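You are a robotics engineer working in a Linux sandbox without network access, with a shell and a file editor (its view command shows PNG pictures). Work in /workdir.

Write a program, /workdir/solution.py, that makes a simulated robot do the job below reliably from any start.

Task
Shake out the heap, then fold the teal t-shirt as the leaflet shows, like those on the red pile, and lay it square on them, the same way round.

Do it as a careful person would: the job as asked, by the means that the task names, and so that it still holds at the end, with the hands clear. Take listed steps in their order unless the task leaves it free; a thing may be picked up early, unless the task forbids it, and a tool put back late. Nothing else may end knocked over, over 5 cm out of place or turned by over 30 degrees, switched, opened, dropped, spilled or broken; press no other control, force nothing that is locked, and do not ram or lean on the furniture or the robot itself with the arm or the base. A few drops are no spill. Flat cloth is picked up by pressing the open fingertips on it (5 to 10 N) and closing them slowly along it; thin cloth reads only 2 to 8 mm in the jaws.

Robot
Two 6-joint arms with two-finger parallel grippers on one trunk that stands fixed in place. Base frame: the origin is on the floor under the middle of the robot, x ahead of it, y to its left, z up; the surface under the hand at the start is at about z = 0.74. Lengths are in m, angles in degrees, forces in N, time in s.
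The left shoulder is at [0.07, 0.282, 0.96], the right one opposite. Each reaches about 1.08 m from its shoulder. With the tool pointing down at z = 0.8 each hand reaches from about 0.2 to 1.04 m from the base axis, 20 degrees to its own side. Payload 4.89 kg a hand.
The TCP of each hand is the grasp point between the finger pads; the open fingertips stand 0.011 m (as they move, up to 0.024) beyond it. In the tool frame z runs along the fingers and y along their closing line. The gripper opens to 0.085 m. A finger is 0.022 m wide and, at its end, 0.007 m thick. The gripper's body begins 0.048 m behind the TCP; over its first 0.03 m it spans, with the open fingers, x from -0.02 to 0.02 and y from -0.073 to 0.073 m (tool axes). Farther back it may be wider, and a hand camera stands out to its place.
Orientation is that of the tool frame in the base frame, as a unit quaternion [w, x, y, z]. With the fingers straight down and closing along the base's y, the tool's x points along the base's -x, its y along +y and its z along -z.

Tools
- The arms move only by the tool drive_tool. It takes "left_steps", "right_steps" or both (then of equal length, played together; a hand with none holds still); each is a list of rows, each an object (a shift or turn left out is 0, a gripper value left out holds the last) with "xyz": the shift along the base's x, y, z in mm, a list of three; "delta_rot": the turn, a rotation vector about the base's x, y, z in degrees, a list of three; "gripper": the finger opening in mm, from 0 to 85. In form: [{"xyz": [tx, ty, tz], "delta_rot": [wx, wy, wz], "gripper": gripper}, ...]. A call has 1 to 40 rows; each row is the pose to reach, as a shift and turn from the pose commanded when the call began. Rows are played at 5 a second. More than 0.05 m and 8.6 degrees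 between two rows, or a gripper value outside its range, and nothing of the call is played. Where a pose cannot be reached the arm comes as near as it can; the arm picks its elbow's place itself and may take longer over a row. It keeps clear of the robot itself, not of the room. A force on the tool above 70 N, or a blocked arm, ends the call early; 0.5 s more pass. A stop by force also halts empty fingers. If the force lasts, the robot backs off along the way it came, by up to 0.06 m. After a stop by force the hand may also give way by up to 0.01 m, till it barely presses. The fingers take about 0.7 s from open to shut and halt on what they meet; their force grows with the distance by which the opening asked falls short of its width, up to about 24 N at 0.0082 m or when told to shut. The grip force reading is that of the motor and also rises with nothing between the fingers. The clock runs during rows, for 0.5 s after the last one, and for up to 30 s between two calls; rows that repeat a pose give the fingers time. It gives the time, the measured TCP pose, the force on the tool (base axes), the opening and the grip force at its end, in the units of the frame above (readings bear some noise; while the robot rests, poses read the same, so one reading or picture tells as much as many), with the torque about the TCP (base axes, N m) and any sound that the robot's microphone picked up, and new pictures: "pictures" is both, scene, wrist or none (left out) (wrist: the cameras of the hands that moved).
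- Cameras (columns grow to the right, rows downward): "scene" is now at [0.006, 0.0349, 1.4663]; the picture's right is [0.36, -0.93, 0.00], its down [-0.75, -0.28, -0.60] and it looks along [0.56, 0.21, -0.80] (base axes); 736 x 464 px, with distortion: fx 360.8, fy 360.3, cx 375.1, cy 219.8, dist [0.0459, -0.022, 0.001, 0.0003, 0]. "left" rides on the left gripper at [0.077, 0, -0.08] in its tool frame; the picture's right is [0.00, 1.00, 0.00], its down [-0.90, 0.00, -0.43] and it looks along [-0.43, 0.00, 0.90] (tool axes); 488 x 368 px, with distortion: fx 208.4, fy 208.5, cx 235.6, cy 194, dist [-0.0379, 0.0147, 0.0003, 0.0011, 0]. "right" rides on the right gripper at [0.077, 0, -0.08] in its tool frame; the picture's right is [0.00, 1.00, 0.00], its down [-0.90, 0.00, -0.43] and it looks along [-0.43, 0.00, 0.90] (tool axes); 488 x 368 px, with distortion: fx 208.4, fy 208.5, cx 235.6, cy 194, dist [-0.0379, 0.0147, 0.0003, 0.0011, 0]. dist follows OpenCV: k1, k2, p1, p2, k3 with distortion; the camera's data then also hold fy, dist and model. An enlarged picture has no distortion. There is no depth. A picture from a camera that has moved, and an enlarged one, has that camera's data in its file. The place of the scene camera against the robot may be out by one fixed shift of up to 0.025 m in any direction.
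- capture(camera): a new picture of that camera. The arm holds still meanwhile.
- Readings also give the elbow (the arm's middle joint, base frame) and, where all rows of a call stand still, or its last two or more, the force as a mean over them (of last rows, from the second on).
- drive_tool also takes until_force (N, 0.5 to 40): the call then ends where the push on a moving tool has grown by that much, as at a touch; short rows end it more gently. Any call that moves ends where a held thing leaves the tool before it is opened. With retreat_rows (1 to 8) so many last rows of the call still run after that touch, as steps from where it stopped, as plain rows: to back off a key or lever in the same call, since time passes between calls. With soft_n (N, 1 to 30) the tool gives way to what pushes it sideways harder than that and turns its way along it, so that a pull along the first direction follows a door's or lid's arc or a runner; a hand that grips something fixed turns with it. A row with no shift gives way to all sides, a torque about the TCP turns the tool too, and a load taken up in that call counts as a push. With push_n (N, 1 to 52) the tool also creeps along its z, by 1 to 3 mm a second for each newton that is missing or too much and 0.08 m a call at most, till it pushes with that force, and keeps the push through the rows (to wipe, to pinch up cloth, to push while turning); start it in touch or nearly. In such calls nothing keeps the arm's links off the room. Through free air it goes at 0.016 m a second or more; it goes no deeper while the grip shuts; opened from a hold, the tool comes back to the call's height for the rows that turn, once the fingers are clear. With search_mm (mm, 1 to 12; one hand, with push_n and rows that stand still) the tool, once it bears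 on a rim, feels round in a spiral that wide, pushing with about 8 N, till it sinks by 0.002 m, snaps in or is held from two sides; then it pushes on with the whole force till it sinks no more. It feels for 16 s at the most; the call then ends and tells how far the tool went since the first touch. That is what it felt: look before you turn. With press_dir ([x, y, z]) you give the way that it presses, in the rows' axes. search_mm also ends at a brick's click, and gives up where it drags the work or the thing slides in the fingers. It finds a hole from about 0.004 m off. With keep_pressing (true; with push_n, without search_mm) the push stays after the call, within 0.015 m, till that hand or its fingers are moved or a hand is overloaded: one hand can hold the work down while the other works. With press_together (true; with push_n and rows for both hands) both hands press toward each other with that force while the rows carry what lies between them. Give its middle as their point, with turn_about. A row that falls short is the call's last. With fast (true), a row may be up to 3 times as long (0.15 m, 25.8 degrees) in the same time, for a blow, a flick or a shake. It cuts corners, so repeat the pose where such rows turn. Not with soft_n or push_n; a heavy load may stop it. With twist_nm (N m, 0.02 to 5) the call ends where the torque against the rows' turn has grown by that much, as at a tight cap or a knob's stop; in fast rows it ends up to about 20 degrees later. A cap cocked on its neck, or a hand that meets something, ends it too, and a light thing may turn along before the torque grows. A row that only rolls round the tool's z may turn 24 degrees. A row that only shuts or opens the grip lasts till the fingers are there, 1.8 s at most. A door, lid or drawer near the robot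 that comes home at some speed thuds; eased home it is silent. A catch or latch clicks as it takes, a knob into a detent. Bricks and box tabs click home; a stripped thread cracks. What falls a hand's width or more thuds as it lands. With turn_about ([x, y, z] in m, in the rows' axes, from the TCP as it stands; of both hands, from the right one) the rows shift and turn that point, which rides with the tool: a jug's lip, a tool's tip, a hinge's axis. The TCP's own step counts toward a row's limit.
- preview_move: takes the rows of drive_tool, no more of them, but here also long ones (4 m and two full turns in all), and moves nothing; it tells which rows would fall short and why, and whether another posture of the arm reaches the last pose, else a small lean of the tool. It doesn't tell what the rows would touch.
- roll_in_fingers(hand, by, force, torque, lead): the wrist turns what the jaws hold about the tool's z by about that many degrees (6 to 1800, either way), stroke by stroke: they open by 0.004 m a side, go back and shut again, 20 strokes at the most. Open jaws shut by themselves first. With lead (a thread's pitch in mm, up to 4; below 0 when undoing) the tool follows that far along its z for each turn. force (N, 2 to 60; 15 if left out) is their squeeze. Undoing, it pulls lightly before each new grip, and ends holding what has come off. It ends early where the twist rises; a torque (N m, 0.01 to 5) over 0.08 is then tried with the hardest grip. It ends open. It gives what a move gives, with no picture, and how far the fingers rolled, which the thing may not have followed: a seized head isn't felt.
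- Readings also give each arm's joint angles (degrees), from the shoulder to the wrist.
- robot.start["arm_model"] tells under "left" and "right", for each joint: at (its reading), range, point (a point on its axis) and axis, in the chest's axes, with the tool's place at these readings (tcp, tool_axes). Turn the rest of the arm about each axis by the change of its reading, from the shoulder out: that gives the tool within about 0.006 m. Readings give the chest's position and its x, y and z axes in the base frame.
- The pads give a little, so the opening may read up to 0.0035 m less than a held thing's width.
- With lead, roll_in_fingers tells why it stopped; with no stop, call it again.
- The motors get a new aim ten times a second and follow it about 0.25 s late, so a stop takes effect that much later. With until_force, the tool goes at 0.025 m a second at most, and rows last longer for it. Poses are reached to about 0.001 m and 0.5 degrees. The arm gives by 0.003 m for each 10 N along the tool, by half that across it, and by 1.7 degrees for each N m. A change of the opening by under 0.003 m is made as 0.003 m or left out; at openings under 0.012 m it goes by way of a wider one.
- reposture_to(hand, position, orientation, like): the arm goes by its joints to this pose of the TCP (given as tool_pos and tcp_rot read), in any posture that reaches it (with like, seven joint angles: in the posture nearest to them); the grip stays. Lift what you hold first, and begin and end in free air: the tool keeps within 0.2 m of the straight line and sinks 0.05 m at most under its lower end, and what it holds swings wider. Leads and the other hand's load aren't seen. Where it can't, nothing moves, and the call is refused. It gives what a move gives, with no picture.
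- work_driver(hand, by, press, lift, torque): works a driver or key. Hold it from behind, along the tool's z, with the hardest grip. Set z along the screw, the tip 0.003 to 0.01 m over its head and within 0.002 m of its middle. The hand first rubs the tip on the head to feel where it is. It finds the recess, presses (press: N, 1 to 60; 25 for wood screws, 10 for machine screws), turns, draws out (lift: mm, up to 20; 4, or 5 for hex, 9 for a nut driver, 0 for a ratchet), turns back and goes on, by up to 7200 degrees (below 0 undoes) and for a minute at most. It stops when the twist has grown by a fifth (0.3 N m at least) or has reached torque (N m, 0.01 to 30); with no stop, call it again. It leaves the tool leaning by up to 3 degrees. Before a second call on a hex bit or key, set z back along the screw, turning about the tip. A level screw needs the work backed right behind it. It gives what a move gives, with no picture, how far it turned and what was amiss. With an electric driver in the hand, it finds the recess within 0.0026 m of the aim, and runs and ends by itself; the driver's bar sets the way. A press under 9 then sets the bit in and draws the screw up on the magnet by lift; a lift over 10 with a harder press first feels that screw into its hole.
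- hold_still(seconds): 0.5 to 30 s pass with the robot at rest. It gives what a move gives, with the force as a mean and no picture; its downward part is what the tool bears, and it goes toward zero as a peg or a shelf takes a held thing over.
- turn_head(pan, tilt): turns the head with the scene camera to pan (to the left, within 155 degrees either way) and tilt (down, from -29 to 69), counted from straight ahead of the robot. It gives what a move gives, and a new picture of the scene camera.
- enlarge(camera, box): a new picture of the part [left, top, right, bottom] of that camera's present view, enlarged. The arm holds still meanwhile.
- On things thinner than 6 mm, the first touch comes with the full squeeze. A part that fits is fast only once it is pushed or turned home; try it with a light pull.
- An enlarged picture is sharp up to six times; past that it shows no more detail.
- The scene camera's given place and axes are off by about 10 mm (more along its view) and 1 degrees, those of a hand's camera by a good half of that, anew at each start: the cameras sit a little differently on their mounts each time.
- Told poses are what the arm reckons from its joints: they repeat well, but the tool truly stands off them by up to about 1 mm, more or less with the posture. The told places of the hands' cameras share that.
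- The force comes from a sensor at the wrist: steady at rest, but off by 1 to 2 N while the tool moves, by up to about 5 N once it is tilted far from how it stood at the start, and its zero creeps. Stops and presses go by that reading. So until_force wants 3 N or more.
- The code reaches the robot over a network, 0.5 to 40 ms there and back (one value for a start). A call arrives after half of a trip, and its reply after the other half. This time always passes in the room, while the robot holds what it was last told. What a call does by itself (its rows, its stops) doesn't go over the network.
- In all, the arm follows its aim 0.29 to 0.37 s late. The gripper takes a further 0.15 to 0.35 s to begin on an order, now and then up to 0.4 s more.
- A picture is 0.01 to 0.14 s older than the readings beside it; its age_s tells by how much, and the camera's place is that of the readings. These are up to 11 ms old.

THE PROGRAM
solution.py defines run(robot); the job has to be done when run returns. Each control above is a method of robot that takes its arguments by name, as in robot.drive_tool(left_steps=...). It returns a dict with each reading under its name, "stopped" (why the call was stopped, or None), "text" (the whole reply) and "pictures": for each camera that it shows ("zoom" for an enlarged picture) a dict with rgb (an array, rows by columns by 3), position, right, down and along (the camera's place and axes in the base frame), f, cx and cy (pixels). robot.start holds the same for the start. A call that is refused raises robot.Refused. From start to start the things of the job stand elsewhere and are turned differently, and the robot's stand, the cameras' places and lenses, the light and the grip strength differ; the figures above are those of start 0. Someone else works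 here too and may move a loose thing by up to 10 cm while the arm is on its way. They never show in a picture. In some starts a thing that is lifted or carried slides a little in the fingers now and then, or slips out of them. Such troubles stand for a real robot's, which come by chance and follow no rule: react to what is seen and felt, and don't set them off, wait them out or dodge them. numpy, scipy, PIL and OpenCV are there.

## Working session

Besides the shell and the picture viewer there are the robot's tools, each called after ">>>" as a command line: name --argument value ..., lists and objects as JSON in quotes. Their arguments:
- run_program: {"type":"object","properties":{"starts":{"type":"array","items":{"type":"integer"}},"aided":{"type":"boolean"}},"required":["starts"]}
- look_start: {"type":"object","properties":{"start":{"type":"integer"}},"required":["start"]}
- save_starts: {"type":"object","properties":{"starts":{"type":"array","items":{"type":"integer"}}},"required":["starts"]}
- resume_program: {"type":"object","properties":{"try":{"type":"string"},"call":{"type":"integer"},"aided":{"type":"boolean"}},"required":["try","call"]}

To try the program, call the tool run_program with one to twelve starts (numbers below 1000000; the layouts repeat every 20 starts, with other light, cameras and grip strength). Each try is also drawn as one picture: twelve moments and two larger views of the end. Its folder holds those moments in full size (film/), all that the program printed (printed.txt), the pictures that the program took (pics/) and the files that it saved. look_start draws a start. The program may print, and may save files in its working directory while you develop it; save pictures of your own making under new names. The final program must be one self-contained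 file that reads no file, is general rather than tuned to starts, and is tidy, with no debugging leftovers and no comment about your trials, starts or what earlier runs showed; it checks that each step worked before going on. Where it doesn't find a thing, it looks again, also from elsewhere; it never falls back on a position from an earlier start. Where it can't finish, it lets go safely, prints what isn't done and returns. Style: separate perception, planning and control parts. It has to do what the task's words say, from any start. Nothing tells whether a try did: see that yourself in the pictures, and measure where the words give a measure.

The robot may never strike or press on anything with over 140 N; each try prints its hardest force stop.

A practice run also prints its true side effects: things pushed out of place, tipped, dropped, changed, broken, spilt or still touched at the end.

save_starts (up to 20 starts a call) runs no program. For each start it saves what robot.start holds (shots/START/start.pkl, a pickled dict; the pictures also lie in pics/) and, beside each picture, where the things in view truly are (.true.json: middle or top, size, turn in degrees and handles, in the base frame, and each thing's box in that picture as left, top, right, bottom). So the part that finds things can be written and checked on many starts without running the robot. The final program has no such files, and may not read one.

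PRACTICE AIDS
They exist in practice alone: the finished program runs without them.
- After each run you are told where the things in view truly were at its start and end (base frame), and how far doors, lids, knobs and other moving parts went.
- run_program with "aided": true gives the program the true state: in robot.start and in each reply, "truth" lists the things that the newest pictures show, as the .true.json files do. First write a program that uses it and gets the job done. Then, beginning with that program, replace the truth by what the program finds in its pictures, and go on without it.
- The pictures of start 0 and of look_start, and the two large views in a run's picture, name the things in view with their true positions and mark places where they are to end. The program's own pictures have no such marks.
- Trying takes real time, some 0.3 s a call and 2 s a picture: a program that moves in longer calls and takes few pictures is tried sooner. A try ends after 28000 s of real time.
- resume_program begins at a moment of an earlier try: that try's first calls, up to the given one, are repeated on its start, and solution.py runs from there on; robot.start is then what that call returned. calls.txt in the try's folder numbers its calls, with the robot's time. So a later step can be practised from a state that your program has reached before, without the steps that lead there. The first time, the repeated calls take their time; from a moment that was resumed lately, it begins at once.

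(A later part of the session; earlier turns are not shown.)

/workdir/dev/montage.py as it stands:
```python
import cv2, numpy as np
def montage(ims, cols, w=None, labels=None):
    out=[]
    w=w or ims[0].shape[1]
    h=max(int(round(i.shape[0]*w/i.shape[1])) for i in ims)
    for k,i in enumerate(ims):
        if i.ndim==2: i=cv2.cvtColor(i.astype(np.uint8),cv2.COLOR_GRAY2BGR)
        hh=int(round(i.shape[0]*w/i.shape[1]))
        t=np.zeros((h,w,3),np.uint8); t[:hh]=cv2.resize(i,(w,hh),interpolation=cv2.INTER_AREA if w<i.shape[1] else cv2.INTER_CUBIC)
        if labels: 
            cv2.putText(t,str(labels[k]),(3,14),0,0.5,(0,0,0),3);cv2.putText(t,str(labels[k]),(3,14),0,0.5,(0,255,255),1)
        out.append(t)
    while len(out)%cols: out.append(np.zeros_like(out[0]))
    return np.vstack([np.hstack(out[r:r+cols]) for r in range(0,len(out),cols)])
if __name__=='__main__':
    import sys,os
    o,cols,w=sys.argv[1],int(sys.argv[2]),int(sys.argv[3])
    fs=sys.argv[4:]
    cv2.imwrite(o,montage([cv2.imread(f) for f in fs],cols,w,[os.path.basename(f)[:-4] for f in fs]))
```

>>> run_program --starts '[3,5,10,12,13,16,17,19,0,2,7,11]' --aided true

```text
start 3: the program ran to its end; ended at 88 s after 58 calls; force stops 0; side effects: none; picture: runs/006_start3/film.png
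truly, at the start (base frame, m): teal t-shirt middle [0.46, 0.047, 0.742], its own corners (two of the hem, then the upper outer ends) [[0.23, -0.121, 0.742], [0.227, 0.212, 0.742], [0.573, 0.3, 0.743], [0.577, -0.205, 0.743]], the middle of its top edge [0.663, 0.048, 0.742], 100% lying open; t-shirt leaflet middle [0.771, -0.389, 0.873], turned -95.0 degrees; folded red t-shirt middle [0.354, -0.37, 0.771], turned -94.0 degrees; folded red t-shirt middle [0.364, -0.371, 0.75], turned -96.0 degrees
truly, at the end (base frame, m): teal t-shirt middle [0.34, -0.379, 0.804], its own corners (two of the hem, then the upper outer ends) [[0.44, -0.336, 0.793], [0.426, -0.395, 0.785], [0.383, -0.412, 0.81], [0.347, -0.408, 0.81]], the middle of its top edge [0.438, -0.463, 0.79], 20% lying open; folded red t-shirt middle [0.354, -0.37, 0.771], turned -94.0 degrees; folded red t-shirt middle [0.364, -0.371, 0.75], turned -96.0 degrees

start 5: the program ran to its end; ended at 94 s after 58 calls; force stops 0; side effects: none; picture: runs/006_start5/film.png
truly, at the start (base frame, m): teal t-shirt middle [0.455, 0.058, 0.742], its own corners (two of the hem, then the upper outer ends) [[0.22, -0.104, 0.742], [0.227, 0.229, 0.742], [0.575, 0.308, 0.743], [0.565, -0.197, 0.743]], the middle of its top edge [0.658, 0.054, 0.742], 100% lying open; t-shirt leaflet middle [0.766, -0.338, 0.873], turned -95.0 degrees; folded red t-shirt middle [0.46, -0.363, 0.771], turned -87.0 degrees; folded red t-shirt middle [0.471, -0.357, 0.75], turned -90.0 degrees
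truly, at the end (base frame, m): teal t-shirt middle [0.48, -0.358, 0.804], its own corners (two of the hem, then the upper outer ends) [[0.544, -0.307, 0.784], [0.535, -0.439, 0.811], [0.531, -0.326, 0.792], [0.515, -0.395, 0.787]], the middle of its top edge [0.593, -0.369, 0.778], 24% lying open; folded red t-shirt middle [0.46, -0.363, 0.771], turned -87.0 degrees; folded red t-shirt middle [0.471, -0.357, 0.75], turned -90.0 degrees

start 10: the program ran to its end; ended at 88 s after 58 calls; force stops 0; side effects: none; picture: runs/006_start10/film.png
truly, at the start (base frame, m): teal t-shirt middle [0.459, 0.037, 0.742], its own corners (two of the hem, then the upper outer ends) [[0.228, -0.13, 0.742], [0.227, 0.203, 0.742], [0.573, 0.29, 0.743], [0.575, -0.215, 0.743]], the middle of its top edge [0.662, 0.038, 0.742], 100% lying open; t-shirt leaflet middle [0.768, -0.398, 0.873], turned -89.0 degrees; folded red t-shirt middle [0.364, -0.341, 0.771], turned -95.0 degrees; folded red t-shirt middle [0.374, -0.343, 0.75], turned -98.0 degrees
truly, at the end (base frame, m): teal t-shirt middle [0.352, -0.358, 0.8], its own corners (two of the hem, then the upper outer ends) [[0.439, -0.322, 0.803], [0.427, -0.35, 0.787], [0.399, -0.384, 0.787], [0.351, -0.356, 0.805]], the middle of its top edge [0.424, -0.307, 0.783], 22% lying open; folded red t-shirt middle [0.364, -0.341, 0.771], turned -95.0 degrees; folded red t-shirt middle [0.374, -0.343, 0.75], turned -98.0 degrees

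start 12: the program ran to its end; ended at 91 s after 61 calls; force stops 0; side effects: none; picture: runs/006_start12/film.png
truly, at the start (base frame, m): teal t-shirt middle [0.455, 0.024, 0.742], its own corners (two of the hem, then the upper outer ends) [[0.225, -0.144, 0.742], [0.222, 0.189, 0.742], [0.568, 0.277, 0.743], [0.572, -0.228, 0.743]], the middle of its top edge [0.658, 0.025, 0.742], 100% lying open; t-shirt leaflet middle [0.771, -0.385, 0.873], turned -85.0 degrees; folded red t-shirt middle [0.448, -0.404, 0.771], turned -91.0 degrees; folded red t-shirt middle [0.458, -0.402, 0.75], turned -93.0 degrees
truly, at the end (base frame, m): teal t-shirt middle [0.435, -0.372, 0.793], its own corners (two of the hem, then the upper outer ends) [[0.538, -0.333, 0.789], [0.52, -0.503, 0.771], [0.451, -0.318, 0.796], [0.448, -0.425, 0.799]], the middle of its top edge [0.543, -0.383, 0.783], 28% lying open; folded red t-shirt middle [0.448, -0.404, 0.771], turned -91.0 degrees; folded red t-shirt middle [0.458, -0.402, 0.75], turned -93.0 degrees

start 13: the program ran to its end; ended at 77 s after 50 calls; force stops 0; side effects: none; picture: runs/006_start13/film.png
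truly, at the start (base frame, m): teal t-shirt middle [0.461, 0.057, 0.742], its own corners (two of the hem, then the upper outer ends) [[0.23, -0.111, 0.742], [0.229, 0.222, 0.742], [0.575, 0.31, 0.743], [0.577, -0.195, 0.743]], the middle of its top edge [0.664, 0.058, 0.742], 100% lying open; t-shirt leaflet middle [0.797, -0.307, 0.873], turned -89.0 degrees; folded red t-shirt middle [0.389, -0.342, 0.771], turned -70.0 degrees; folded red t-shirt middle [0.397, -0.333, 0.75], turned -73.0 degrees
truly, at the end (base frame, m): teal t-shirt middle [0.552, 0.055, 0.752], its own corners (two of the hem, then the upper outer ends) [[0.485, 0.101, 0.777], [0.456, 0.034, 0.775], [0.542, 0.113, 0.745], [0.514, 0.017, 0.751]], the middle of its top edge [0.439, 0.079, 0.742], 28% lying open; folded red t-shirt middle [0.389, -0.342, 0.771], turned -70.0 degrees; folded red t-shirt middle [0.397, -0.333, 0.75], turned -73.0 degrees

start 16: the program ran to its end; ended at 83 s after 58 calls; force stops 0; side effects: none; picture: runs/006_start16/film.png
truly, at the start (base frame, m): teal t-shirt middle [0.462, 0.057, 0.742], its own corners (two of the hem, then the upper outer ends) [[0.229, -0.107, 0.742], [0.232, 0.226, 0.742], [0.58, 0.308, 0.743], [0.574, -0.197, 0.743]], the middle of its top edge [0.665, 0.055, 0.742], 100% lying open; t-shirt leaflet middle [0.757, -0.397, 0.873], turned -94.0 degrees; folded red t-shirt middle [0.453, -0.395, 0.771], turned -65.0 degrees; folded red t-shirt middle [0.46, -0.389, 0.75], turned -68.0 degrees
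truly, at the end (base frame, m): teal t-shirt middle [0.466, -0.419, 0.8], its own corners (two of the hem, then the upper outer ends) [[0.489, -0.302, 0.783], [0.557, -0.401, 0.783], [0.481, -0.387, 0.813], [0.511, -0.42, 0.805]], the middle of its top edge [0.564, -0.385, 0.784], 26% lying open; folded red t-shirt middle [0.453, -0.395, 0.771], turned -65.0 degrees; folded red t-shirt middle [0.46, -0.389, 0.75], turned -68.0 degrees

start 17: the program ran to its end; ended at 90 s after 58 calls; force stops 0; side effects: none; picture: runs/006_start17/film.png
truly, at the start (base frame, m): teal t-shirt middle [0.494, 0.066, 0.742], its own corners (two of the hem, then the upper outer ends) [[0.263, -0.101, 0.742], [0.262, 0.232, 0.742], [0.608, 0.319, 0.743], [0.61, -0.186, 0.743]], the middle of its top edge [0.697, 0.067, 0.742], 100% lying open; folded red t-shirt middle [0.56, -0.374, 0.771], turned -60.0 degrees; folded red t-shirt middle [0.566, -0.369, 0.75], turned -63.0 degrees; t-shirt leaflet middle [0.84, -0.349, 0.873], turned -92.0 degrees
truly, at the end (base frame, m): teal t-shirt middle [0.56, -0.366, 0.805], its own corners (two of the hem, then the upper outer ends) [[0.598, -0.313, 0.791], [0.635, -0.344, 0.79], [0.555, -0.344, 0.818], [0.59, -0.397, 0.792]], the middle of its top edge [0.667, -0.305, 0.782], 22% lying open; folded red t-shirt middle [0.56, -0.374, 0.771], turned -60.0 degrees; folded red t-shirt middle [0.566, -0.369, 0.75], turned -63.0 degrees

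start 19: the program ran to its end; ended at 94 s after 61 calls; force stops 0; side effects: none; picture: runs/006_start19/film.png
truly, at the start (base frame, m): teal t-shirt middle [0.497, -0.014, 0.742], its own corners (two of the hem, then the upper outer ends) [[0.257, -0.168, 0.742], [0.275, 0.165, 0.742], [0.625, 0.232, 0.743], [0.598, -0.272, 0.743]], the middle of its top edge [0.7, -0.025, 0.742], 100% lying open; t-shirt leaflet middle [0.812, -0.453, 0.873], turned -88.0 degrees; folded red t-shirt middle [0.401, -0.394, 0.771], turned -94.0 degrees; folded red t-shirt middle [0.411, -0.395, 0.75], turned -97.0 degrees
truly, at the end (base frame, m): teal t-shirt middle [0.391, -0.354, 0.797], its own corners (two of the hem, then the upper outer ends) [[0.485, -0.324, 0.786], [0.467, -0.47, 0.783], [0.43, -0.328, 0.802], [0.405, -0.402, 0.787]], the middle of its top edge [0.497, -0.375, 0.783], 27% lying open; folded red t-shirt middle [0.401, -0.394, 0.771], turned -94.0 degrees; folded red t-shirt middle [0.411, -0.395, 0.75], turned -97.0 degrees

start 0: the program crashed; ended at 38 s after 31 calls; force stops 0; side effects: none; picture: runs/006_start0/film.png
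truly, at the start (base frame, m): teal t-shirt middle [0.455, 0.301, 0.772], its own corners (two of the hem, then the upper outer ends) [[0.534, 0.305, 0.741], [0.462, 0.296, 0.741], [0.406, 0.399, 0.741], [0.51, 0.224, 0.741]], the middle of its top edge [0.371, 0.323, 0.745], 20% lying open; folded red t-shirt middle [0.479, -0.232, 0.771], turned -60.0 degrees; folded red t-shirt middle [0.485, -0.228, 0.75], turned -63.0 degrees; t-shirt leaflet middle [0.818, -0.356, 0.873], turned -94.0 degrees
truly, at the end (base frame, m): teal t-shirt middle [0.507, 0.429, 0.756], its own corners (two of the hem, then the upper outer ends) [[0.567, 0.401, 0.752], [0.507, 0.44, 0.75], [0.453, 0.424, 0.741], [0.598, 0.379, 0.741]], the middle of its top edge [0.466, 0.297, 0.745], 36% lying open
Traceback (most recent call last):
  File "solution.py", line 765, in run
    x.heap(V) if k in(0,2,4,7,9,11,15,18) else x.flat(V)
    ~~~~~~^^^
  File "solution.py", line 746, in heap
    s.drag(hand,L); o=s.look('laid',0.42); h2=other(hand); L=0.56
    ~~~~~~^^^^^^^^
  File "solution.py", line 734, in drag
    A.play({hand:[top.moved([0,0,z]) for z in(0.06,-0.02,0.06,-0.02,0.06,0,0)]},fast=True)
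    ~~~~~~^^^^^^^^^^^^^^^^^^^^^^^^^^^^^^^^^^^^^^^^^^^^^^^^^^^^^^^^^^^^^^^^^^^^^^^^^^^^^^^^
  File "solution.py", line 513, in play
    self.reading = self.robot.drive_tool(**self._steps(part), **options)
                   ~~~~~~~~~~~~~~~~~~~~~^^^^^^^^^^^^^^^^^^^^^^^^^^^^^^^^
  File "solution.py", line 606, in call
    r=f(**kw); s.n+=1
Refused: row 1 steps farther than a row can; nothing moved

start 2: the program crashed; ended at 41 s after 31 calls; force stops 0; side effects: shirt is still touched; picture: runs/006_start2/film.png
truly, at the start (base frame, m): teal t-shirt middle [0.411, 0.269, 0.772], its own corners (two of the hem, then the upper outer ends) [[0.332, 0.265, 0.741], [0.404, 0.274, 0.741], [0.46, 0.171, 0.741], [0.356, 0.346, 0.741]], the middle of its top edge [0.495, 0.247, 0.745], 20% lying open; t-shirt leaflet middle [0.726, -0.397, 0.873], turned -93.0 degrees; folded red t-shirt middle [0.378, -0.339, 0.771], turned -79.0 degrees; folded red t-shirt middle [0.388, -0.327, 0.75], turned -82.0 degrees
truly, at the end (base frame, m): teal t-shirt middle [0.4, 0.349, 0.845], its own corners (two of the hem, then the upper outer ends) [[0.448, 0.288, 0.766], [0.434, 0.341, 0.767], [0.524, 0.265, 0.748], [0.365, 0.364, 1.078]], the middle of its top edge [0.327, 0.315, 0.85], 19% lying open
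Traceback (most recent call last):
  File "solution.py", line 765, in run
    x.heap(V) if k in(0,2,4,7,9,11,15,18) else x.flat(V)
    ~~~~~~^^^
  File "solution.py", line 746, in heap
    s.drag(hand,L); o=s.look('laid',0.42); h2=other(hand); L=0.56
    ~~~~~~^^^^^^^^
  File "solution.py", line 734, in drag
    A.play({hand:[top.moved([0,0,z]) for z in(0.06,-0.02,0.06,-0.02,0.06,0,0)]},fast=True)
    ~~~~~~^^^^^^^^^^^^^^^^^^^^^^^^^^^^^^^^^^^^^^^^^^^^^^^^^^^^^^^^^^^^^^^^^^^^^^^^^^^^^^^^
  File "solution.py", line 513, in play
    self.reading = self.robot.drive_tool(**self._steps(part), **options)
                   ~~~~~~~~~~~~~~~~~~~~~^^^^^^^^^^^^^^^^^^^^^^^^^^^^^^^^
  File "solution.py", line 606, in call
    r=f(**kw); s.n+=1
Refused: row 1 steps farther than a row can; nothing moved

start 7: the program crashed; ended at 11 s after 18 calls; force stops 0; side effects: none; picture: runs/006_start7/film.png
truly, at the start (base frame, m): teal t-shirt middle [0.505, 0.151, 0.772], its own corners (two of the hem, then the upper outer ends) [[0.584, 0.156, 0.741], [0.512, 0.147, 0.741], [0.456, 0.249, 0.741], [0.56, 0.074, 0.741]], the middle of its top edge [0.421, 0.173, 0.745], 20% lying open; t-shirt leaflet middle [0.761, -0.515, 0.873], turned -93.0 degrees; folded red t-shirt middle [0.479, -0.402, 0.771], turned -113.0 degrees; folded red t-shirt middle [0.488, -0.397, 0.75], turned -116.0 degrees
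truly, at the end (base frame, m): teal t-shirt middle [0.505, 0.151, 0.772], its own corners (two of the hem, then the upper outer ends) [[0.584, 0.156, 0.741], [0.512, 0.147, 0.741], [0.456, 0.249, 0.741], [0.56, 0.074, 0.741]], the middle of its top edge [0.421, 0.173, 0.745], 20% lying open; folded red t-shirt middle [0.479, -0.402, 0.771], turned -113.0 degrees; folded red t-shirt middle [0.488, -0.397, 0.75], turned -116.0 degrees
Traceback (most recent call last):
  File "solution.py", line 765, in run
    x.heap(V) if k in(0,2,4,7,9,11,15,18) else x.flat(V)
    ~~~~~~^^^
  File "solution.py", line 743, in heap
    o=s.look('heap',0.2,0.745); s.grab({'left':s.far_end(o,c,'left')},hover=0.13); L=0.52
                                ~~~~~~^^^^^^^^^^^^^^^^^^^^^^^^^^^^^^^^^^^^^^^^^^^
  File "solution.py", line 648, in grab
    s.arms.move({h:g.pose(TABLE_Z+hover) for h,g in G.items()},speed=0.5)
    ~~~~~~~~~~~^^^^^^^^^^^^^^^^^^^^^^^^^^^^^^^^^^^^^^^^^^^^^^^^^^^^^^^^^^
  File "solution.py", line 540, in move
    return self.play(tracks, fast=fast) and all(self.is_at(hand, way[-1]) for hand, way in ways.items())
           ~~~~~~~~~^^^^^^^^^^^^^^^^^^^
  File "solution.py", line 513, in play
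    self.reading = self.robot.drive_tool(**self._steps(part), **options)
                   ~~~~~~~~~~~~~~~~~~~~~^^^^^^^^^^^^^^^^^^^^^^^^^^^^^^^^
  File "solution.py", line 606, in call
    r=f(**kw); s.n+=1
Refused: -1548.585880880524 is not a number from -1500 to 1500

start 11: the program crashed; ended at 11 s after 18 calls; force stops 0; side effects: none; picture: runs/006_start11/film.png
truly, at the start (base frame, m): teal t-shirt middle [0.411, 0.319, 0.772], its own corners (two of the hem, then the upper outer ends) [[0.332, 0.315, 0.741], [0.404, 0.324, 0.741], [0.46, 0.221, 0.741], [0.356, 0.396, 0.741]], the middle of its top edge [0.495, 0.297, 0.745], 20% lying open; t-shirt leaflet middle [0.731, -0.302, 0.873], turned -81.0 degrees; folded red t-shirt middle [0.41, -0.237, 0.771], turned -108.0 degrees; folded red t-shirt middle [0.419, -0.235, 0.75], turned -110.0 degrees
truly, at the end (base frame, m): teal t-shirt middle [0.411, 0.319, 0.772], its own corners (two of the hem, then the upper outer ends) [[0.332, 0.315, 0.741], [0.404, 0.324, 0.741], [0.46, 0.221, 0.741], [0.356, 0.396, 0.741]], the middle of its top edge [0.495, 0.297, 0.745], 20% lying open; folded red t-shirt middle [0.41, -0.237, 0.771], turned -108.0 degrees
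Traceback (most recent call last):
  File "solution.py", line 765, in run
    x.heap(V) if k in(0,2,4,7,9,11,15,18) else x.flat(V)
    ~~~~~~^^^
  File "solution.py", line 743, in heap
    o=s.look('heap',0.2,0.745); s.grab({'left':s.far_end(o,c,'left')},hover=0.13); L=0.52
                                ~~~~~~^^^^^^^^^^^^^^^^^^^^^^^^^^^^^^^^^^^^^^^^^^^
  File "solution.py", line 648, in grab
    s.arms.move({h:g.pose(TABLE_Z+hover) for h,g in G.items()},speed=0.5)
    ~~~~~~~~~~~^^^^^^^^^^^^^^^^^^^^^^^^^^^^^^^^^^^^^^^^^^^^^^^^^^^^^^^^^^
  File "solution.py", line 540, in move
    return self.play(tracks, fast=fast) and all(self.is_at(hand, way[-1]) for hand, way in ways.items())
           ~~~~~~~~~^^^^^^^^^^^^^^^^^^^
  File "solution.py", line 513, in play
    self.reading = self.robot.drive_tool(**self._steps(part), **options)
                   ~~~~~~~~~~~~~~~~~~~~~^^^^^^^^^^^^^^^^^^^^^^^^^^^^^^^^
  File "solution.py", line 606, in call
    r=f(**kw); s.n+=1
Refused: -1501.397169652201 is not a number from -1500 to 1500
```

```bash
cd /workdir && ls runs/006_start3 && rm -f v/a.png && python dev/montage.py v/a.png 8 240 $(for s in 3 5 10 12 16 17 19; do ls runs/006_start$s/s0[457]_*.jpg runs/006_start$s/s0[89]_*.jpg runs/006_start$s/s1*_*.jpg | tail -8; done); cut -c1-260 runs/006_start3/log.txt | tail -48
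```

```text
calls.txt
film
film.png
log.txt
pics
printed.txt
s01_pile.jpg
s02_pile.jpg
s03_flat.jpg
s04_side.jpg
s05_side.jpg
s06_hem.jpg
s07_packet.jpg
s08_held.jpg
s09_hang.jpg
s10_hang.jpg
s11_end.jpg
s12_end.jpg
solution.py
  #19 capture TRUE [[0.23, -0.121, 0.742], [0.227, 0.212, 0.742], [0.573, 0.3, 0.743], [0.577, -0.205, 0.743]] [0.663, 0.048, 0.742] top 0.748 open 1.0 box [[0.227, 0.212, 0.742], [0.23, -0.121, 0.742], [0.577, -0.205, 0.743], [0.573, 0.3, 0.743]]
pile Box(frame=Frame(origin=array([ 0.345, -0.367]), angle=np.float64(-3.7334442138671875)), length=np.float64(0.2052900742246716), width=np.float64(0.16829515593141434))
  #20 drive t=17.4 r=40 r[0.341, -0.314, 1.034] F[0.0, 0.0, 0.5] o85.2 g0.1
  #21 drive t=18.4 r=43 l[0.42, 0.56, 1.104] F[-0.2, -0.3, 0.3] o0.0 g28.8 r[0.4, -0.52, 1.104] F[0.5, -0.2, 0.2] o85.2 g0.1
  #22 enlarge TRUE [[0.23, -0.121, 0.742], [0.227, 0.212, 0.742], [0.573, 0.3, 0.743], [0.577, -0.205, 0.743]] [0.663, 0.048, 0.742] top 0.748 open 1.0 box [[0.227, 0.212, 0.742], [0.23, -0.121, 0.742], [0.577, -0.205, 0.743], [0.573, 0.3, 0.743]]
  #23 drive t=21.8 r=48 l[0.543, 0.27, 0.834] F[-0.4, 0.0, 0.3] o30.0 g0.0 r[0.243, 0.19, 0.834] F[0.2, -0.7, 0.3] o30.0 g0.1
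  #24 drive t=23.0 r=54 l[0.544, 0.27, 0.769] F[-0.2, 0.1, 0.5] o30.0 g0.1 r[0.244, 0.19, 0.77] F[0.2, -0.1, 0.1] o30.0 g0.0
  #25 drive t=29.1 r=162 l[0.544, 0.27, 0.766] F[-1.5, 0.5, 7.6] o4.3 g9.6 r[0.245, 0.19, 0.766] F[-0.5, -1.9, 7.6] o4.3 g11.5
pinch True [4.3, 4.3]
  #26 drive t=33.1 r=278 l[0.538, 0.035, 0.779] F[-0.3, -0.2, 1.0] o3.6 g7.7 r[0.244, 0.11, 0.78] F[0.4, 0.1, -0.1] o4.3 g11.0
  #27 drive t=35.4 r=306 l[0.538, -0.01, 0.848] F[-0.5, -0.3, 0.9] o21.6 g0.1 r[0.244, 0.065, 0.85] F[0.3, -0.3, 0.0] o22.3 g0.0
  #28 drive t=37.4 r=312 l[0.42, 0.56, 1.105] F[-0.7, -0.3, 0.0] o21.6 g0.0 r[0.4, -0.52, 1.104] F[0.3, -0.3, 0.3] o22.3 g0.0
  #29 enlarge TRUE [[0.224, -0.108, 0.742], [0.228, 0.089, 0.759], [0.558, 0.004, 0.756], [0.572, -0.195, 0.742]] [0.658, 0.058, 0.742] top 0.76 open 0.8 box [[0.225, 0.149, 0.744], [0.224, -0.108, 0.742], [0.572, -0.195, 0.742], [0.649, 0.148, 0.749]]
fit Frame(origin=array([0.224, 0.059]), angle=0.4318206307219197) 0.005425392690680308 {('hem', -1): array([-0.001, -0.166]), ('armpit', -1): array([ 0.261, -0.169]), ('shoulder', -1): array([ 0.405, -0.145]), ('neck', -1): array([ 0.443, -0.054]), ('neck', 1)
  #30 drive t=40.0 r=316 l[0.24, -0.086, 0.833] F[-0.2, 0.0, 0.5] o29.5 g0.1 r[0.541, -0.164, 0.834] F[-0.2, -0.5, 0.2] o30.0 g0.0
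  #31 drive t=41.2 r=320 l[0.242, -0.086, 0.769] F[-0.3, -0.2, -0.1] o29.5 g0.1 r[0.542, -0.164, 0.769] F[-0.1, -0.4, 0.2] o30.5 g0.0
  #32 drive t=44.1 r=376 l[0.242, -0.087, 0.766] F[1.0, 0.9, 6.0] o3.6 g35.8 r[0.542, -0.164, 0.767] F[-1.1, -0.3, 5.4] o3.1 g36.2
pinch True [3.1, 3.6]
  #33 drive t=47.4 r=452 l[0.24, -0.005, 0.781] F[0.0, -0.7, 0.3] o3.1 g35.4 r[0.532, 0.077, 0.778] F[-0.2, 0.8, 1.0] o3.1 g35.8
  #34 drive t=49.7 r=483 l[0.239, 0.04, 0.851] F[-0.6, 0.1, 0.3] o22.3 g0.2 r[0.532, 0.122, 0.848] F[-0.6, 0.9, 0.6] o22.3 g0.0
  #35 drive t=51.8 r=486 l[0.421, 0.56, 1.104] F[-0.7, -0.6, 0.2] o22.3 g0.1 r[0.4, -0.52, 1.104] F[0.0, -0.1, 0.3] o22.3 g0.0
  #36 enlarge TRUE [[0.226, 0.015, 0.756], [0.224, 0.08, 0.759], [0.552, 0.002, 0.754], [0.557, 0.107, 0.757]] [0.653, 0.049, 0.742] top 0.763 open 0.55 box [[0.22, 0.141, 0.744], [0.222, -0.041, 0.751], [0.646, -0.039, 0.75], [0.646, 0.139, 0.749]]
fit Frame(origin=array([0.219, 0.049]), angle=0.4125496540682686) 0.005537195731057942 {('hem', -1): array([ 0.002, -0.093]), ('armpit', -1): array([ 0.254, -0.095]), ('shoulder', -1): array([ 0.426, -0.09 ]), ('neck', -1): array([ 0.444, -0.054]), ('neck', 1)
  #37 drive t=53.8 r=490 l[0.244, 0.108, 0.834] F[-0.1, 0.3, 0.0] o36.5 g0.1 r[0.244, -0.01, 0.834] F[0.4, -0.5, 0.4] o36.5 g0.0
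  #38 drive t=55.2 r=497 l[0.245, 0.106, 0.771] F[-0.5, 0.2, 1.0] o36.5 g0.1 r[0.246, -0.009, 0.771] F[0.2, -0.2, 0.4] o36.5 g0.1
  #39 drive t=59.1 r=556 l[0.245, 0.105, 0.769] F[0.6, -1.6, 8.4] o6.0 g28.5 r[0.246, -0.009, 0.768] F[0.8, 0.2, 7.8] o3.6 g36.4
pinch True [6.0, 3.6]
  #40 drive t=62.8 r=638 l[0.593, 0.11, 0.789] F[0.1, -1.1, 0.7] o5.3 g25.3 r[0.594, -0.007, 0.789] F[-1.6, -1.2, 0.2] o3.6 g35.6
  #41 drive t=65.1 r=663 l[0.638, 0.11, 0.859] F[0.1, -0.5, 0.5] o26.4 g0.1 r[0.639, -0.006, 0.859] F[-1.8, -1.8, -0.1] o26.4 g0.1
  #42 drive t=66.8 r=668 l[0.419, 0.559, 1.104] F[-0.5, 0.1, 0.3] o26.4 g0.1 r[0.4, -0.519, 1.103] F[-0.1, -0.2, 0.5] o26.4 g0.0
  #43 enlarge TRUE [[0.609, 0.009, 0.771], [0.629, 0.085, 0.755], [0.543, 0.001, 0.751], [0.549, 0.107, 0.75]] [0.642, 0.049, 0.742] top 0.788 open 0.27 box [[0.434, 0.144, 0.762], [0.438, -0.046, 0.763], [0.634, -0.041, 0.748], [0.635, 0.139, 0.749]]
  #44 enlarge TRUE [[0.609, 0.009, 0.771], [0.629, 0.085, 0.755], [0.543, 0.001, 0.751], [0.549, 0.107, 0.75]] [0.642, 0.049, 0.742] top 0.788 open 0.27 box [[0.434, 0.144, 0.762], [0.438, -0.046, 0.763], [0.634, -0.041, 0.748], [0.635, 0.139, 0.749]]
box Box(frame=Frame(origin=array([0.539, 0.051]), angle=np.float64(0.9125496540682686)), length=np.float64(0.21573460945365344), width=np.float64(0.1886437618103689))
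  #45 drive t=68.9 r=673 r[0.539, -0.009, 0.854] F[0.0, 0.0, 0.4] o55.7 g0.0
  #46 drive t=70.2 r=679 r[0.542, -0.008, 0.776] F[-0.1, -0.1, 1.1] o55.7 g0.1
  #47 drive t=73.1 r=723 r[0.542, -0.008, 0.772] F[0.3, -0.7, 11.3] o8.4 g23.3
pinch True [8.4]
  #48 capture TRUE [[0.611, 0.005, 0.77], [0.631, 0.073, 0.746], [0.546, -0.006, 0.742], [0.551, 0.088, 0.75]] [0.643, 0.04, 0.742] top 0.795 open 0.26 box [[0.441, 0.135, 0.746], [0.45, -0.051, 0.745], [0.63, -0.048, 0.75], [0.635, 0.13, 0.748]]
  #49 drive t=75.4 r=752 r[0.539, 0.104, 0.961] F[0.0, -0.4, -0.3] o7.9 g22.7
  #50 enlarge TRUE [[0.619, 0.102, 0.916], [0.615, 0.112, 0.754], [0.556, 0.103, 0.852], [0.53, 0.113, 0.841]] [0.625, 0.078, 0.795] top 0.968 open 0.11 box [[0.465, 0.188, 0.813], [0.457, 0.054, 0.929], [0.615, 0.047, 0.838], [0.616, 0.137, 0.748]]
  #51 drive t=79.1 r=796 r[0.346, -0.472, 0.986] F[0.5, -0.1, -0.3] o7.9 g22.7
  #52 enlarge TRUE [[0.426, -0.478, 0.941], [0.427, -0.395, 0.794], [0.371, -0.447, 0.868], [0.341, -0.449, 0.867]] [0.43, -0.455, 0.818] top 0.992 open 0.15 box [[0.265, -0.371, 0.835], [0.263, -0.512, 0.943], [0.418, -0.501, 0.85], [0.41, -0.361, 0.788]]
  #53 drive t=82.1 r=833 r[0.357, -0.31, 0.823] F[-1.9, -0.5, 1.1] o7.9 g22.4
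  #54 drive t=84.8 r=853 r[0.36, -0.265, 0.893] F[-1.8, -0.5, 0.5] o40.1 g0.1
  #55 drive t=86.7 r=856 r[0.409, -0.369, 1.034] F[-0.6, -0.9, 0.4] o85.2 g0.0
  #56 capture TRUE [[0.44, -0.336, 0.793], [0.426, -0.395, 0.785], [0.383, -0.412, 0.81], [0.347, -0.408, 0.81]] [0.438, -0.463, 0.79] top 0.866 open 0.2 box [[0.289, -0.312, 0.799], [0.293, -0.443, 0.822], [0.438, -0.463, 0.79], [0.422, -0.277, 0.782]]
  #57 drive t=87.8 r=859 l[0.42, 0.56, 1.104] F[-0.4, -0.2, 0.3] o26.4 g0.1 r[0.399, -0.52, 1.105] F[0.1, -0.6, 0.0] o85.2 g0.0
  #58 enlarge TRUE [[0.44, -0.336, 0.793], [0.426, -0.395, 0.785], [0.383, -0.412, 0.81], [0.347, -0.408, 0.81]] [0.438, -0.463, 0.79] top 0.866 open 0.2 box [[0.289, -0.312, 0.799], [0.293, -0.443, 0.822], [0.438, -0.463, 0.79], [0.422, -0.277, 0.782]]
```

View /workdir/v/a.png

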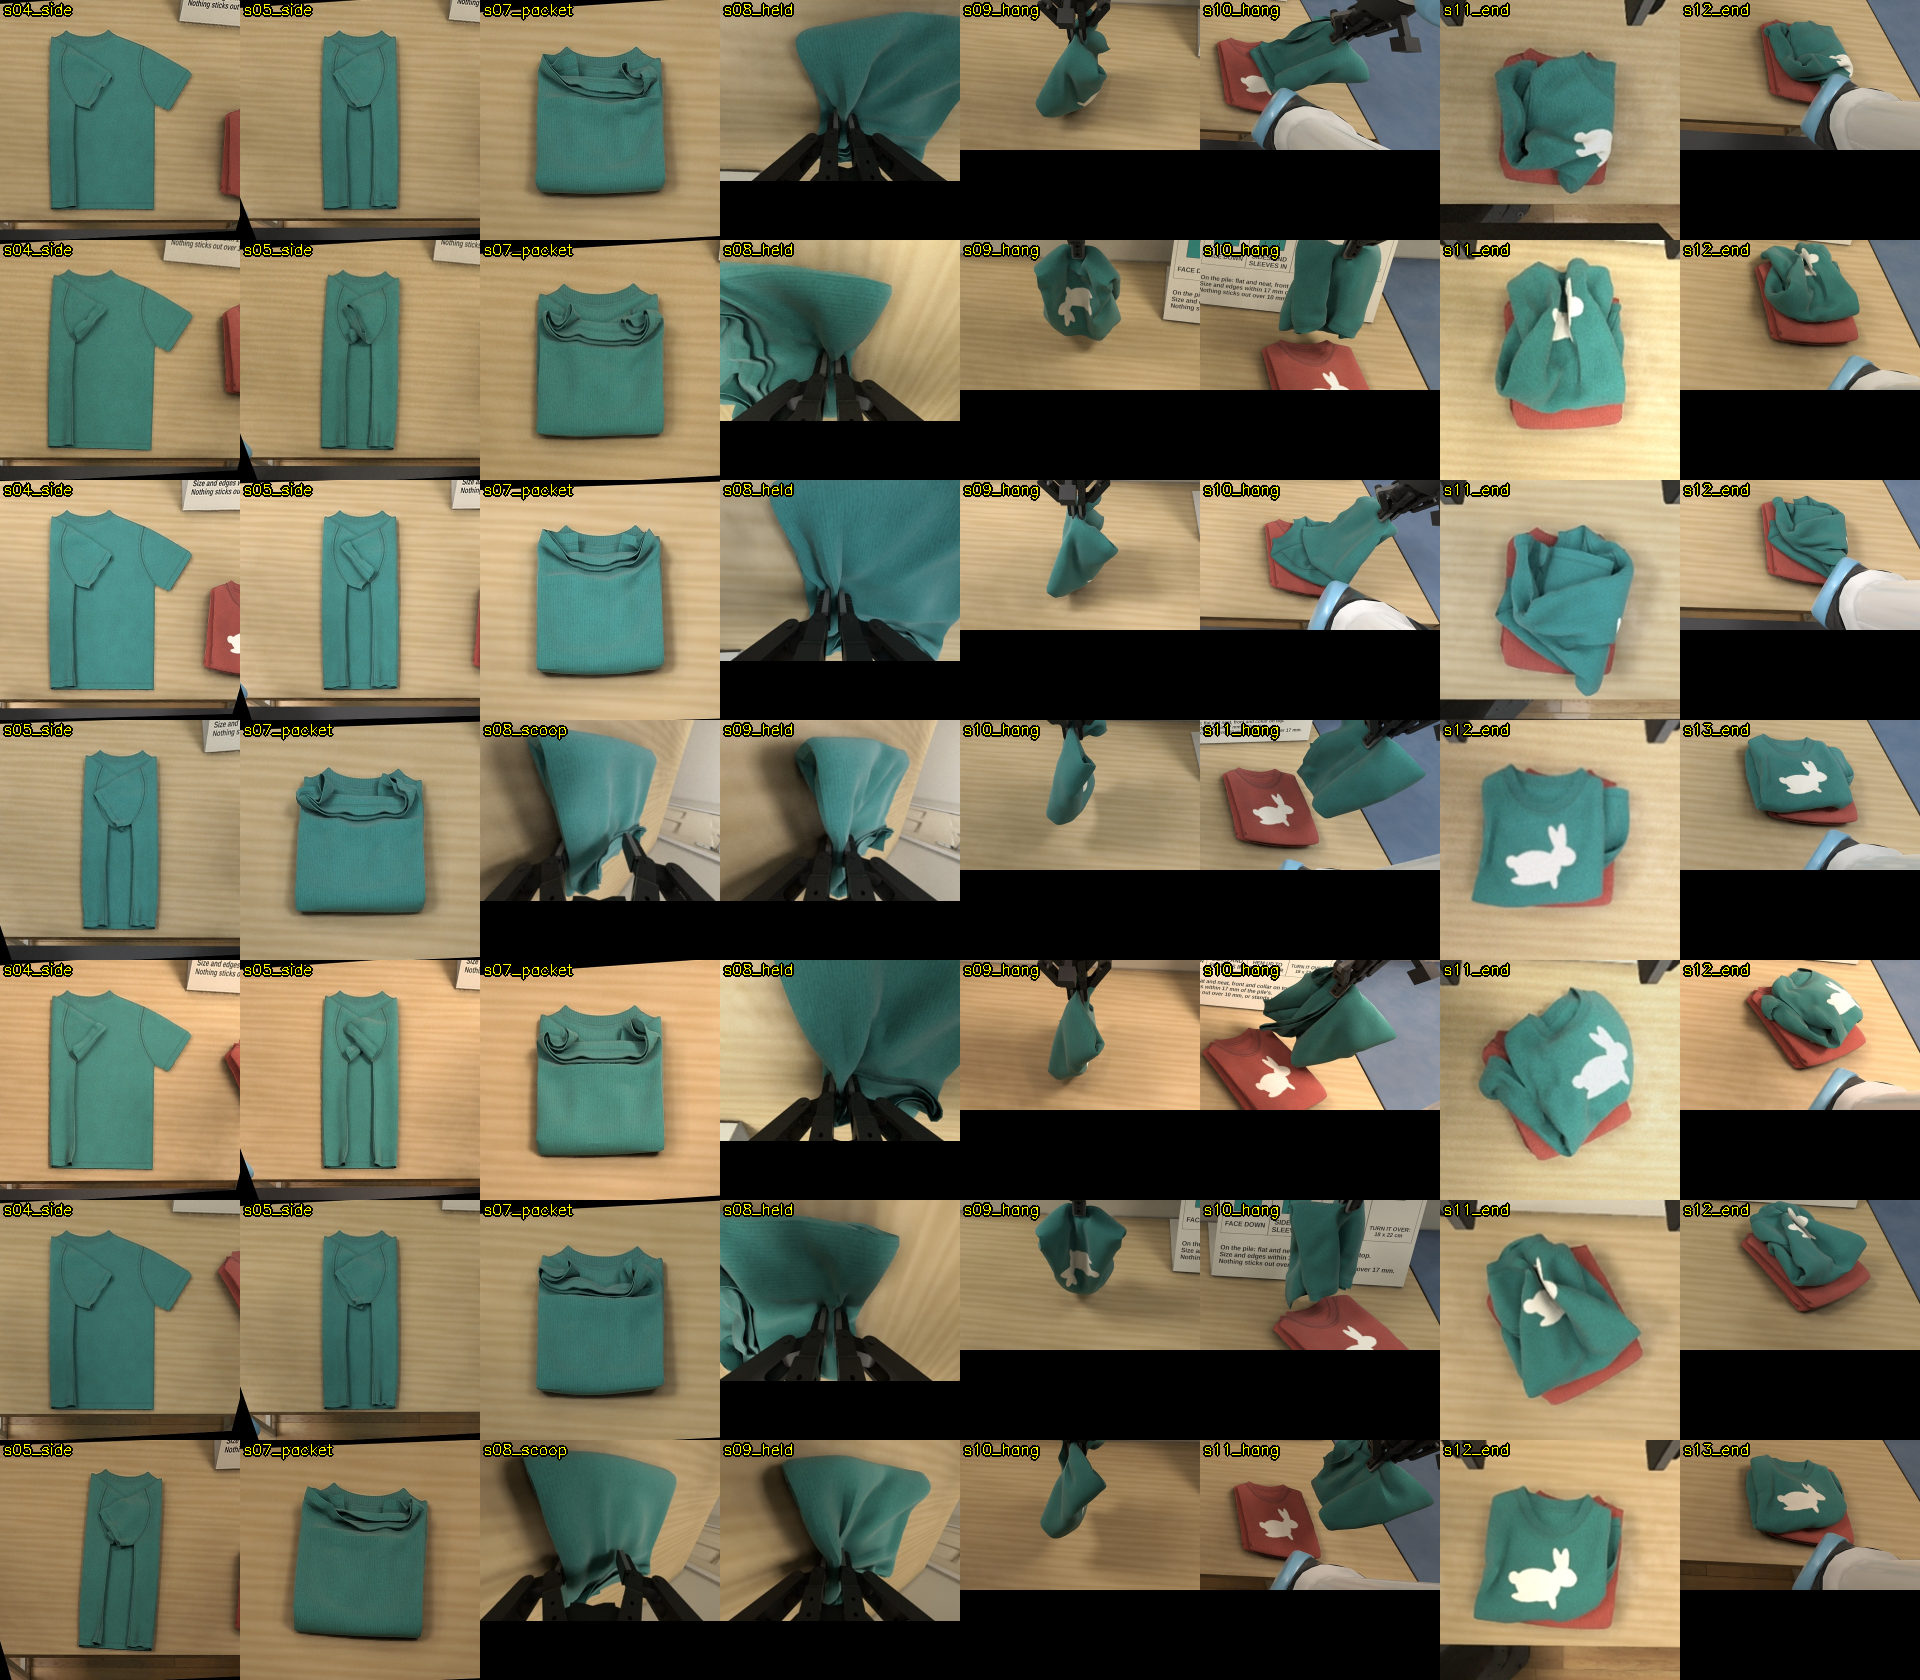

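```bash
cd /workdir && rm -f v/a.png && python dev/montage.py v/a.png 4 480 runs/006_start12/s0[789]*.jpg runs/006_start12/s12*.jpg runs/006_start19/s0[789]*.jpg runs/006_start19/s12*.jpg runs/006_start19/s0[12]*.jpg runs/006_start13/s0[78]*.jpg; for s in 12 19; do cut -c1-250 runs/006_start$s/log.txt | tail -24 | head -21; done; tail -7 runs/006_start13/log.txt | cut -c1-250; grep -h "^pile" runs/006_start*/log.txt | sed 's/np.float64//g' | cut -c1-150
```

```text
  #40 drive t=58.6 r=586 l[0.592, 0.094, 0.79] F[-0.5, 0.4, 0.0] o4.3 g35.4 r[0.589, -0.042, 0.788] F[0.1, 1.2, 0.5] o4.3 g9.1
  #41 drive t=60.9 r=611 l[0.636, 0.094, 0.859] F[-0.4, 0.4, -0.6] o26.5 g0.1 r[0.634, -0.043, 0.858] F[-0.2, 0.9, -0.3] o26.5 g0.1
  #42 drive t=62.7 r=618 l[0.42, 0.56, 1.104] F[0.6, -0.7, 0.0] o26.5 g0.0 r[0.4, -0.519, 1.104] F[0.6, -0.4, -0.1] o26.5 g0.1
  #43 enlarge TRUE [[0.628, -0.012, 0.751], [0.605, 0.08, 0.784], [0.535, -0.035, 0.747], [0.54, 0.08, 0.75]] [0.634, 0.019, 0.742] top 0.788 open 0.28 box [[0.427, 0.118, 0.756], [0.434, -0.072, 0.746], [0.625, -0.069, 0.749], [0.628, 0.108, 0.751]]
  #44 enlarge TRUE [[0.628, -0.012, 0.751], [0.605, 0.08, 0.784], [0.535, -0.035, 0.747], [0.54, 0.08, 0.75]] [0.634, 0.019, 0.742] top 0.788 open 0.28 box [[0.427, 0.118, 0.756], [0.434, -0.072, 0.746], [0.625, -0.069, 0.749], [0.628, 0.108, 0.751]]
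box Box(frame=Frame(origin=array([0.533, 0.023]), angle=np.float64(-0.4332197578904092)), length=np.float64(0.21253798574324967), width=np.float64(0.18922500927519542))
  #45 drive t=65.8 r=624 r[0.533, -0.081, 0.849] F[0.5, 0.0, -0.2] o60.5 g0.0
  #46 drive t=67.7 r=626 r[0.532, -0.079, 0.792] F[0.9, -0.2, -0.1] o60.5 g0.1
  #47 drive t=69.3 r=629 r[0.532, -0.08, 0.778] F[1.0, 0.6, 1.7] o60.5 g0.1 >> stopped in row 1 (right hand): the force on the tool changed by as much as was asked; the commanded pose now lies on the row's line, as far along as the tool got
z0 0.0007246964482590652
  #48 drive t=70.8 r=640 r[0.532, -0.038, 0.779] F[1.0, -0.5, -0.2] o60.5 g0.1
  #49 capture TRUE [[0.628, -0.011, 0.748], [0.605, 0.08, 0.784], [0.535, -0.033, 0.753], [0.54, 0.08, 0.75]] [0.634, 0.019, 0.742] top 0.788 open 0.27 box [[0.427, 0.118, 0.755], [0.436, -0.073, 0.766], [0.621, -0.07, 0.747], [0.628, 0.108, 0.751]]
  #50 drive t=73.7 r=689 r[0.533, -0.055, 0.765] F[1.0, 3.0, 8.6] o9.2 g41.7
  #51 capture TRUE [[0.625, -0.013, 0.749], [0.604, 0.062, 0.781], [0.536, -0.039, 0.749], [0.54, 0.071, 0.75]] [0.634, 0.012, 0.742] top 0.787 open 0.26 box [[0.43, 0.107, 0.764], [0.441, -0.08, 0.764], [0.645, -0.043, 0.742], [0.628, 0.101, 0.751]]
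  #52 drive t=77.5 r=748 r[0.534, 0.101, 1.013] F[0.2, -0.5, -0.7] o8.4 g40.3
  #53 enlarge TRUE [[0.611, 0.093, 0.949], [0.615, 0.114, 0.784], [0.537, 0.1, 0.99], [0.54, 0.099, 0.879]] [0.624, 0.094, 0.919] top 1.028 open 0.1 box [[0.451, 0.06, 0.993], [0.612, 0.046, 0.947], [0.644, 0.116, 0.871], [0.46, 0.158, 0.851]]
  #54 drive t=81.1 r=790 r[0.444, -0.507, 1.02] F[0.4, -0.1, -0.9] o8.4 g40.6
  #55 enlarge TRUE [[0.521, -0.514, 0.956], [0.526, -0.493, 0.791], [0.447, -0.508, 0.997], [0.451, -0.507, 0.886]] [0.535, -0.511, 0.926] top 1.034 open 0.1 box [[0.356, -0.54, 1.006], [0.524, -0.559, 0.953], [0.554, -0.489, 0.878], [0.372, -0.445, 
  #56 drive t=84.6 r=847 r[0.447, -0.309, 0.824] F[0.9, -1.1, 0.0] o8.1 g39.4
  #57 drive t=87.3 r=873 r[0.447, -0.264, 0.894] F[0.6, -0.8, -0.4] o40.0 g0.0
  #58 drive t=89.2 r=878 r[0.501, -0.403, 1.034] F[0.0, 0.8, -0.1] o85.3 g0.0
  #40 drive t=65.9 r=654 l[0.637, 0.036, 0.79] F[-0.7, -0.2, 0.2] o6.3 g8.9 r[0.628, -0.079, 0.79] F[0.0, 0.5, 0.5] o4.8 g26.6
  #41 drive t=67.9 r=678 l[0.681, 0.034, 0.859] F[-0.6, 0.1, -0.7] o26.4 g0.0 r[0.673, -0.083, 0.86] F[-0.4, 0.4, -0.5] o26.1 g0.0
  #42 drive t=69.7 r=684 l[0.419, 0.56, 1.104] F[0.1, 0.2, 0.0] o26.4 g0.0 r[0.4, -0.519, 1.104] F[-0.6, 0.1, -0.4] o26.1 g0.0
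  #43 enlarge TRUE [[0.661, -0.059, 0.749], [0.666, 0.013, 0.748], [0.594, -0.058, 0.75], [0.59, 0.029, 0.749]] [0.678, -0.03, 0.742] top 0.781 open 0.28 box [[0.461, -0.109, 0.747], [0.664, -0.119, 0.748], [0.677, 0.058, 0.752], [0.473, 0.081, 0.745
  #44 enlarge TRUE [[0.661, -0.059, 0.749], [0.666, 0.013, 0.748], [0.594, -0.058, 0.75], [0.59, 0.029, 0.749]] [0.678, -0.03, 0.742] top 0.781 open 0.28 box [[0.461, -0.109, 0.747], [0.664, -0.119, 0.748], [0.677, 0.058, 0.752], [0.473, 0.081, 0.745
box Box(frame=Frame(origin=array([ 0.573, -0.019]), angle=np.float64(-3.6759464812067235)), length=np.float64(0.22141018272383173), width=np.float64(0.19098681411561538))
  #45 drive t=71.9 r=689 r[0.566, -0.113, 0.845] F[-1.1, -0.3, -0.7] o60.0 g0.0
  #46 drive t=72.9 r=690 r[0.567, -0.113, 0.79] F[-1.3, -1.3, 0.4] o60.0 g0.1
  #47 drive t=74.5 r=692 r[0.567, -0.113, 0.774] F[-1.1, 0.2, 0.4] o59.7 g0.1 >> stopped in row 1 (right hand): the force on the tool changed by as much as was asked; the commanded pose now lies on the row's line, as far along as the tool got
z0 -0.0015495255580654792
  #48 drive t=76.0 r=703 r[0.569, -0.07, 0.774] F[-1.1, -0.3, -0.7] o60.0 g0.7
  #49 capture TRUE [[0.66, -0.059, 0.749], [0.666, 0.013, 0.748], [0.594, -0.056, 0.752], [0.59, 0.03, 0.749]] [0.678, -0.03, 0.742] top 0.781 open 0.27 box [[0.465, -0.109, 0.748], [0.659, -0.119, 0.745], [0.677, 0.058, 0.752], [0.473, 0.081, 0.745]
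  #50 drive t=78.8 r=740 r[0.57, -0.091, 0.767] F[-1.6, 4.5, 11.7] o12.0 g24.4
  #51 capture TRUE [[0.659, -0.068, 0.751], [0.667, 0.005, 0.747], [0.594, -0.069, 0.747], [0.59, 0.012, 0.75]] [0.677, -0.037, 0.742] top 0.786 open 0.26 box [[0.471, -0.119, 0.756], [0.654, -0.123, 0.742], [0.676, 0.05, 0.753], [0.478, 0.062, 0.767
  #52 drive t=81.8 r=781 r[0.577, 0.061, 1.014] F[-0.2, -0.7, -2.2] o10.8 g21.4
  #53 enlarge TRUE [[0.662, 0.068, 0.973], [0.664, 0.094, 0.813], [0.602, 0.06, 0.975], [0.595, 0.074, 0.894]] [0.679, 0.064, 0.933] top 1.029 open 0.12 box [[0.511, 0.125, 0.868], [0.494, 0.005, 1.0], [0.67, 0.013, 0.953], [0.698, 0.066, 0.886]]
  #54 drive t=85.3 r=824 r[0.393, -0.498, 1.022] F[-0.5, 1.0, -0.7] o10.8 g21.0
  #55 enlarge TRUE [[0.478, -0.492, 0.979], [0.478, -0.496, 0.819], [0.418, -0.499, 0.983], [0.41, -0.49, 0.901]] [0.494, -0.497, 0.94] top 1.037 open 0.11 box [[0.331, -0.434, 0.874], [0.308, -0.552, 1.006], [0.485, -0.548, 0.96], [0.512, -0.502, 0.
  #56 drive t=88.7 r=868 r[0.408, -0.3, 0.824] F[0.6, 1.0, 1.0] o10.8 g20.5
  #57 drive t=91.3 r=889 r[0.411, -0.255, 0.894] F[0.3, 0.7, 0.6] o40.8 g0.1
  #58 drive t=93.2 r=894 r[0.456, -0.394, 1.033] F[-0.3, 0.4, -0.5] o85.2 g0.1
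box Box(frame=Frame(origin=array([0.541, 0.059]), angle=np.float64(1.081019558546507)), length=np.float64(0.22193441850786153), width=np.float64(0.18433339374913407))
  #45 drive t=66.5 r=591 r[0.541, 0.058, 0.854] F[0.5, -0.1, 0.2] o85.1 g0.0
  #46 drive t=67.8 r=597 r[0.542, 0.058, 0.767] F[0.8, -0.9, 0.4] o85.1 g0.1
  #47 drive t=73.1 r=681 r[0.542, 0.059, 0.762] F[0.0, 1.0, 3.8] o85.1 g0.0
  #48 drive t=75.3 r=699 r[0.541, 0.059, 0.973] F[-0.3, 0.1, -0.4] o85.1 g0.1
  #49 drive t=77.1 r=700 l[0.421, 0.56, 1.104] F[-0.1, -0.1, -0.8] o26.4 g0.1 r[0.4, -0.52, 1.104] F[0.1, -0.6, -0.2] o85.1 g0.1
  #50 enlarge TRUE [[0.485, 0.101, 0.777], [0.456, 0.034, 0.775], [0.542, 0.113, 0.745], [0.514, 0.017, 0.751]] [0.439, 0.079, 0.742] top 0.792 open 0.28 box [[0.428, -0.011, 0.75], [0.628, -0.054, 0.749], [0.662, 0.13, 0.748], [0.459, 0.158, 0.744]]
pile Box(frame=Frame(origin=array([ 0.359, -0.337]), angle=(-4.9594879150390625)), length=(0.21660323338260867), width=(0.17819244478416024))
pile Box(frame=Frame(origin=array([ 0.366, -0.343]), angle=(-4.782783508300781)), length=(0.21699981183284156), width=(0.17867438970352195))
pile Box(frame=Frame(origin=array([ 0.448, -0.405]), angle=(-0.4958648681640625)), length=(0.21035990943128352), width=(0.17336447062962707))
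pile Box(frame=Frame(origin=array([ 0.443, -0.401]), angle=(-0.35678863525390625)), length=(0.21076339741665118), width=(0.17319105045932248))
pile Box(frame=Frame(origin=array([ 0.388, -0.341]), angle=(18.791959762573242)), length=(0.20744520960317375), width=(0.17070796158367502))
pile Box(frame=Frame(origin=array([ 0.384, -0.342]), angle=(19.605396270751953)), length=(0.20767191232268553), width=(0.17083725480689374))
pile Box(frame=Frame(origin=array([ 0.458, -0.393]), angle=(25.731624603271484)), length=(0.21208954106026606), width=(0.17400097743503823))
pile Box(frame=Frame(origin=array([ 0.445, -0.396]), angle=(25.664745330810547)), length=(0.2120092321114883), width=(0.17386486641376236))
pile Box(frame=Frame(origin=array([ 0.551, -0.37 ]), angle=(29.589174270629883)), length=(0.21683036982907583), width=(0.17852124738652442))
pile Box(frame=Frame(origin=array([ 0.566, -0.376]), angle=(29.565000534057617)), length=(0.217024556970773), width=(0.178936518549039))
pile Box(frame=Frame(origin=array([ 0.394, -0.393]), angle=(-4.339988708496094)), length=(0.20630002962279947), width=(0.16987377965025033))
pile Box(frame=Frame(origin=array([ 0.407, -0.394]), angle=(-4.3273468017578125)), length=(0.20710317477263857), width=(0.17017681252216044))
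pile Box(frame=Frame(origin=array([ 0.361, -0.37 ]), angle=(-3.8065872192382812)), length=(0.2046492359260883), width=(0.16871778235347773))
pile Box(frame=Frame(origin=array([ 0.345, -0.367]), angle=(-3.7334442138671875)), length=(0.2052900742246716), width=(0.16829515593141434))
pile Box(frame=Frame(origin=array([ 0.453, -0.364]), angle=(3.261826753616333)), length=(0.2149697914168774), width=(0.17661912260034526))
pile Box(frame=Frame(origin=array([ 0.464, -0.359]), angle=(2.7850637435913086)), length=(0.21427129058106287), width=(0.17638137535716342))
```

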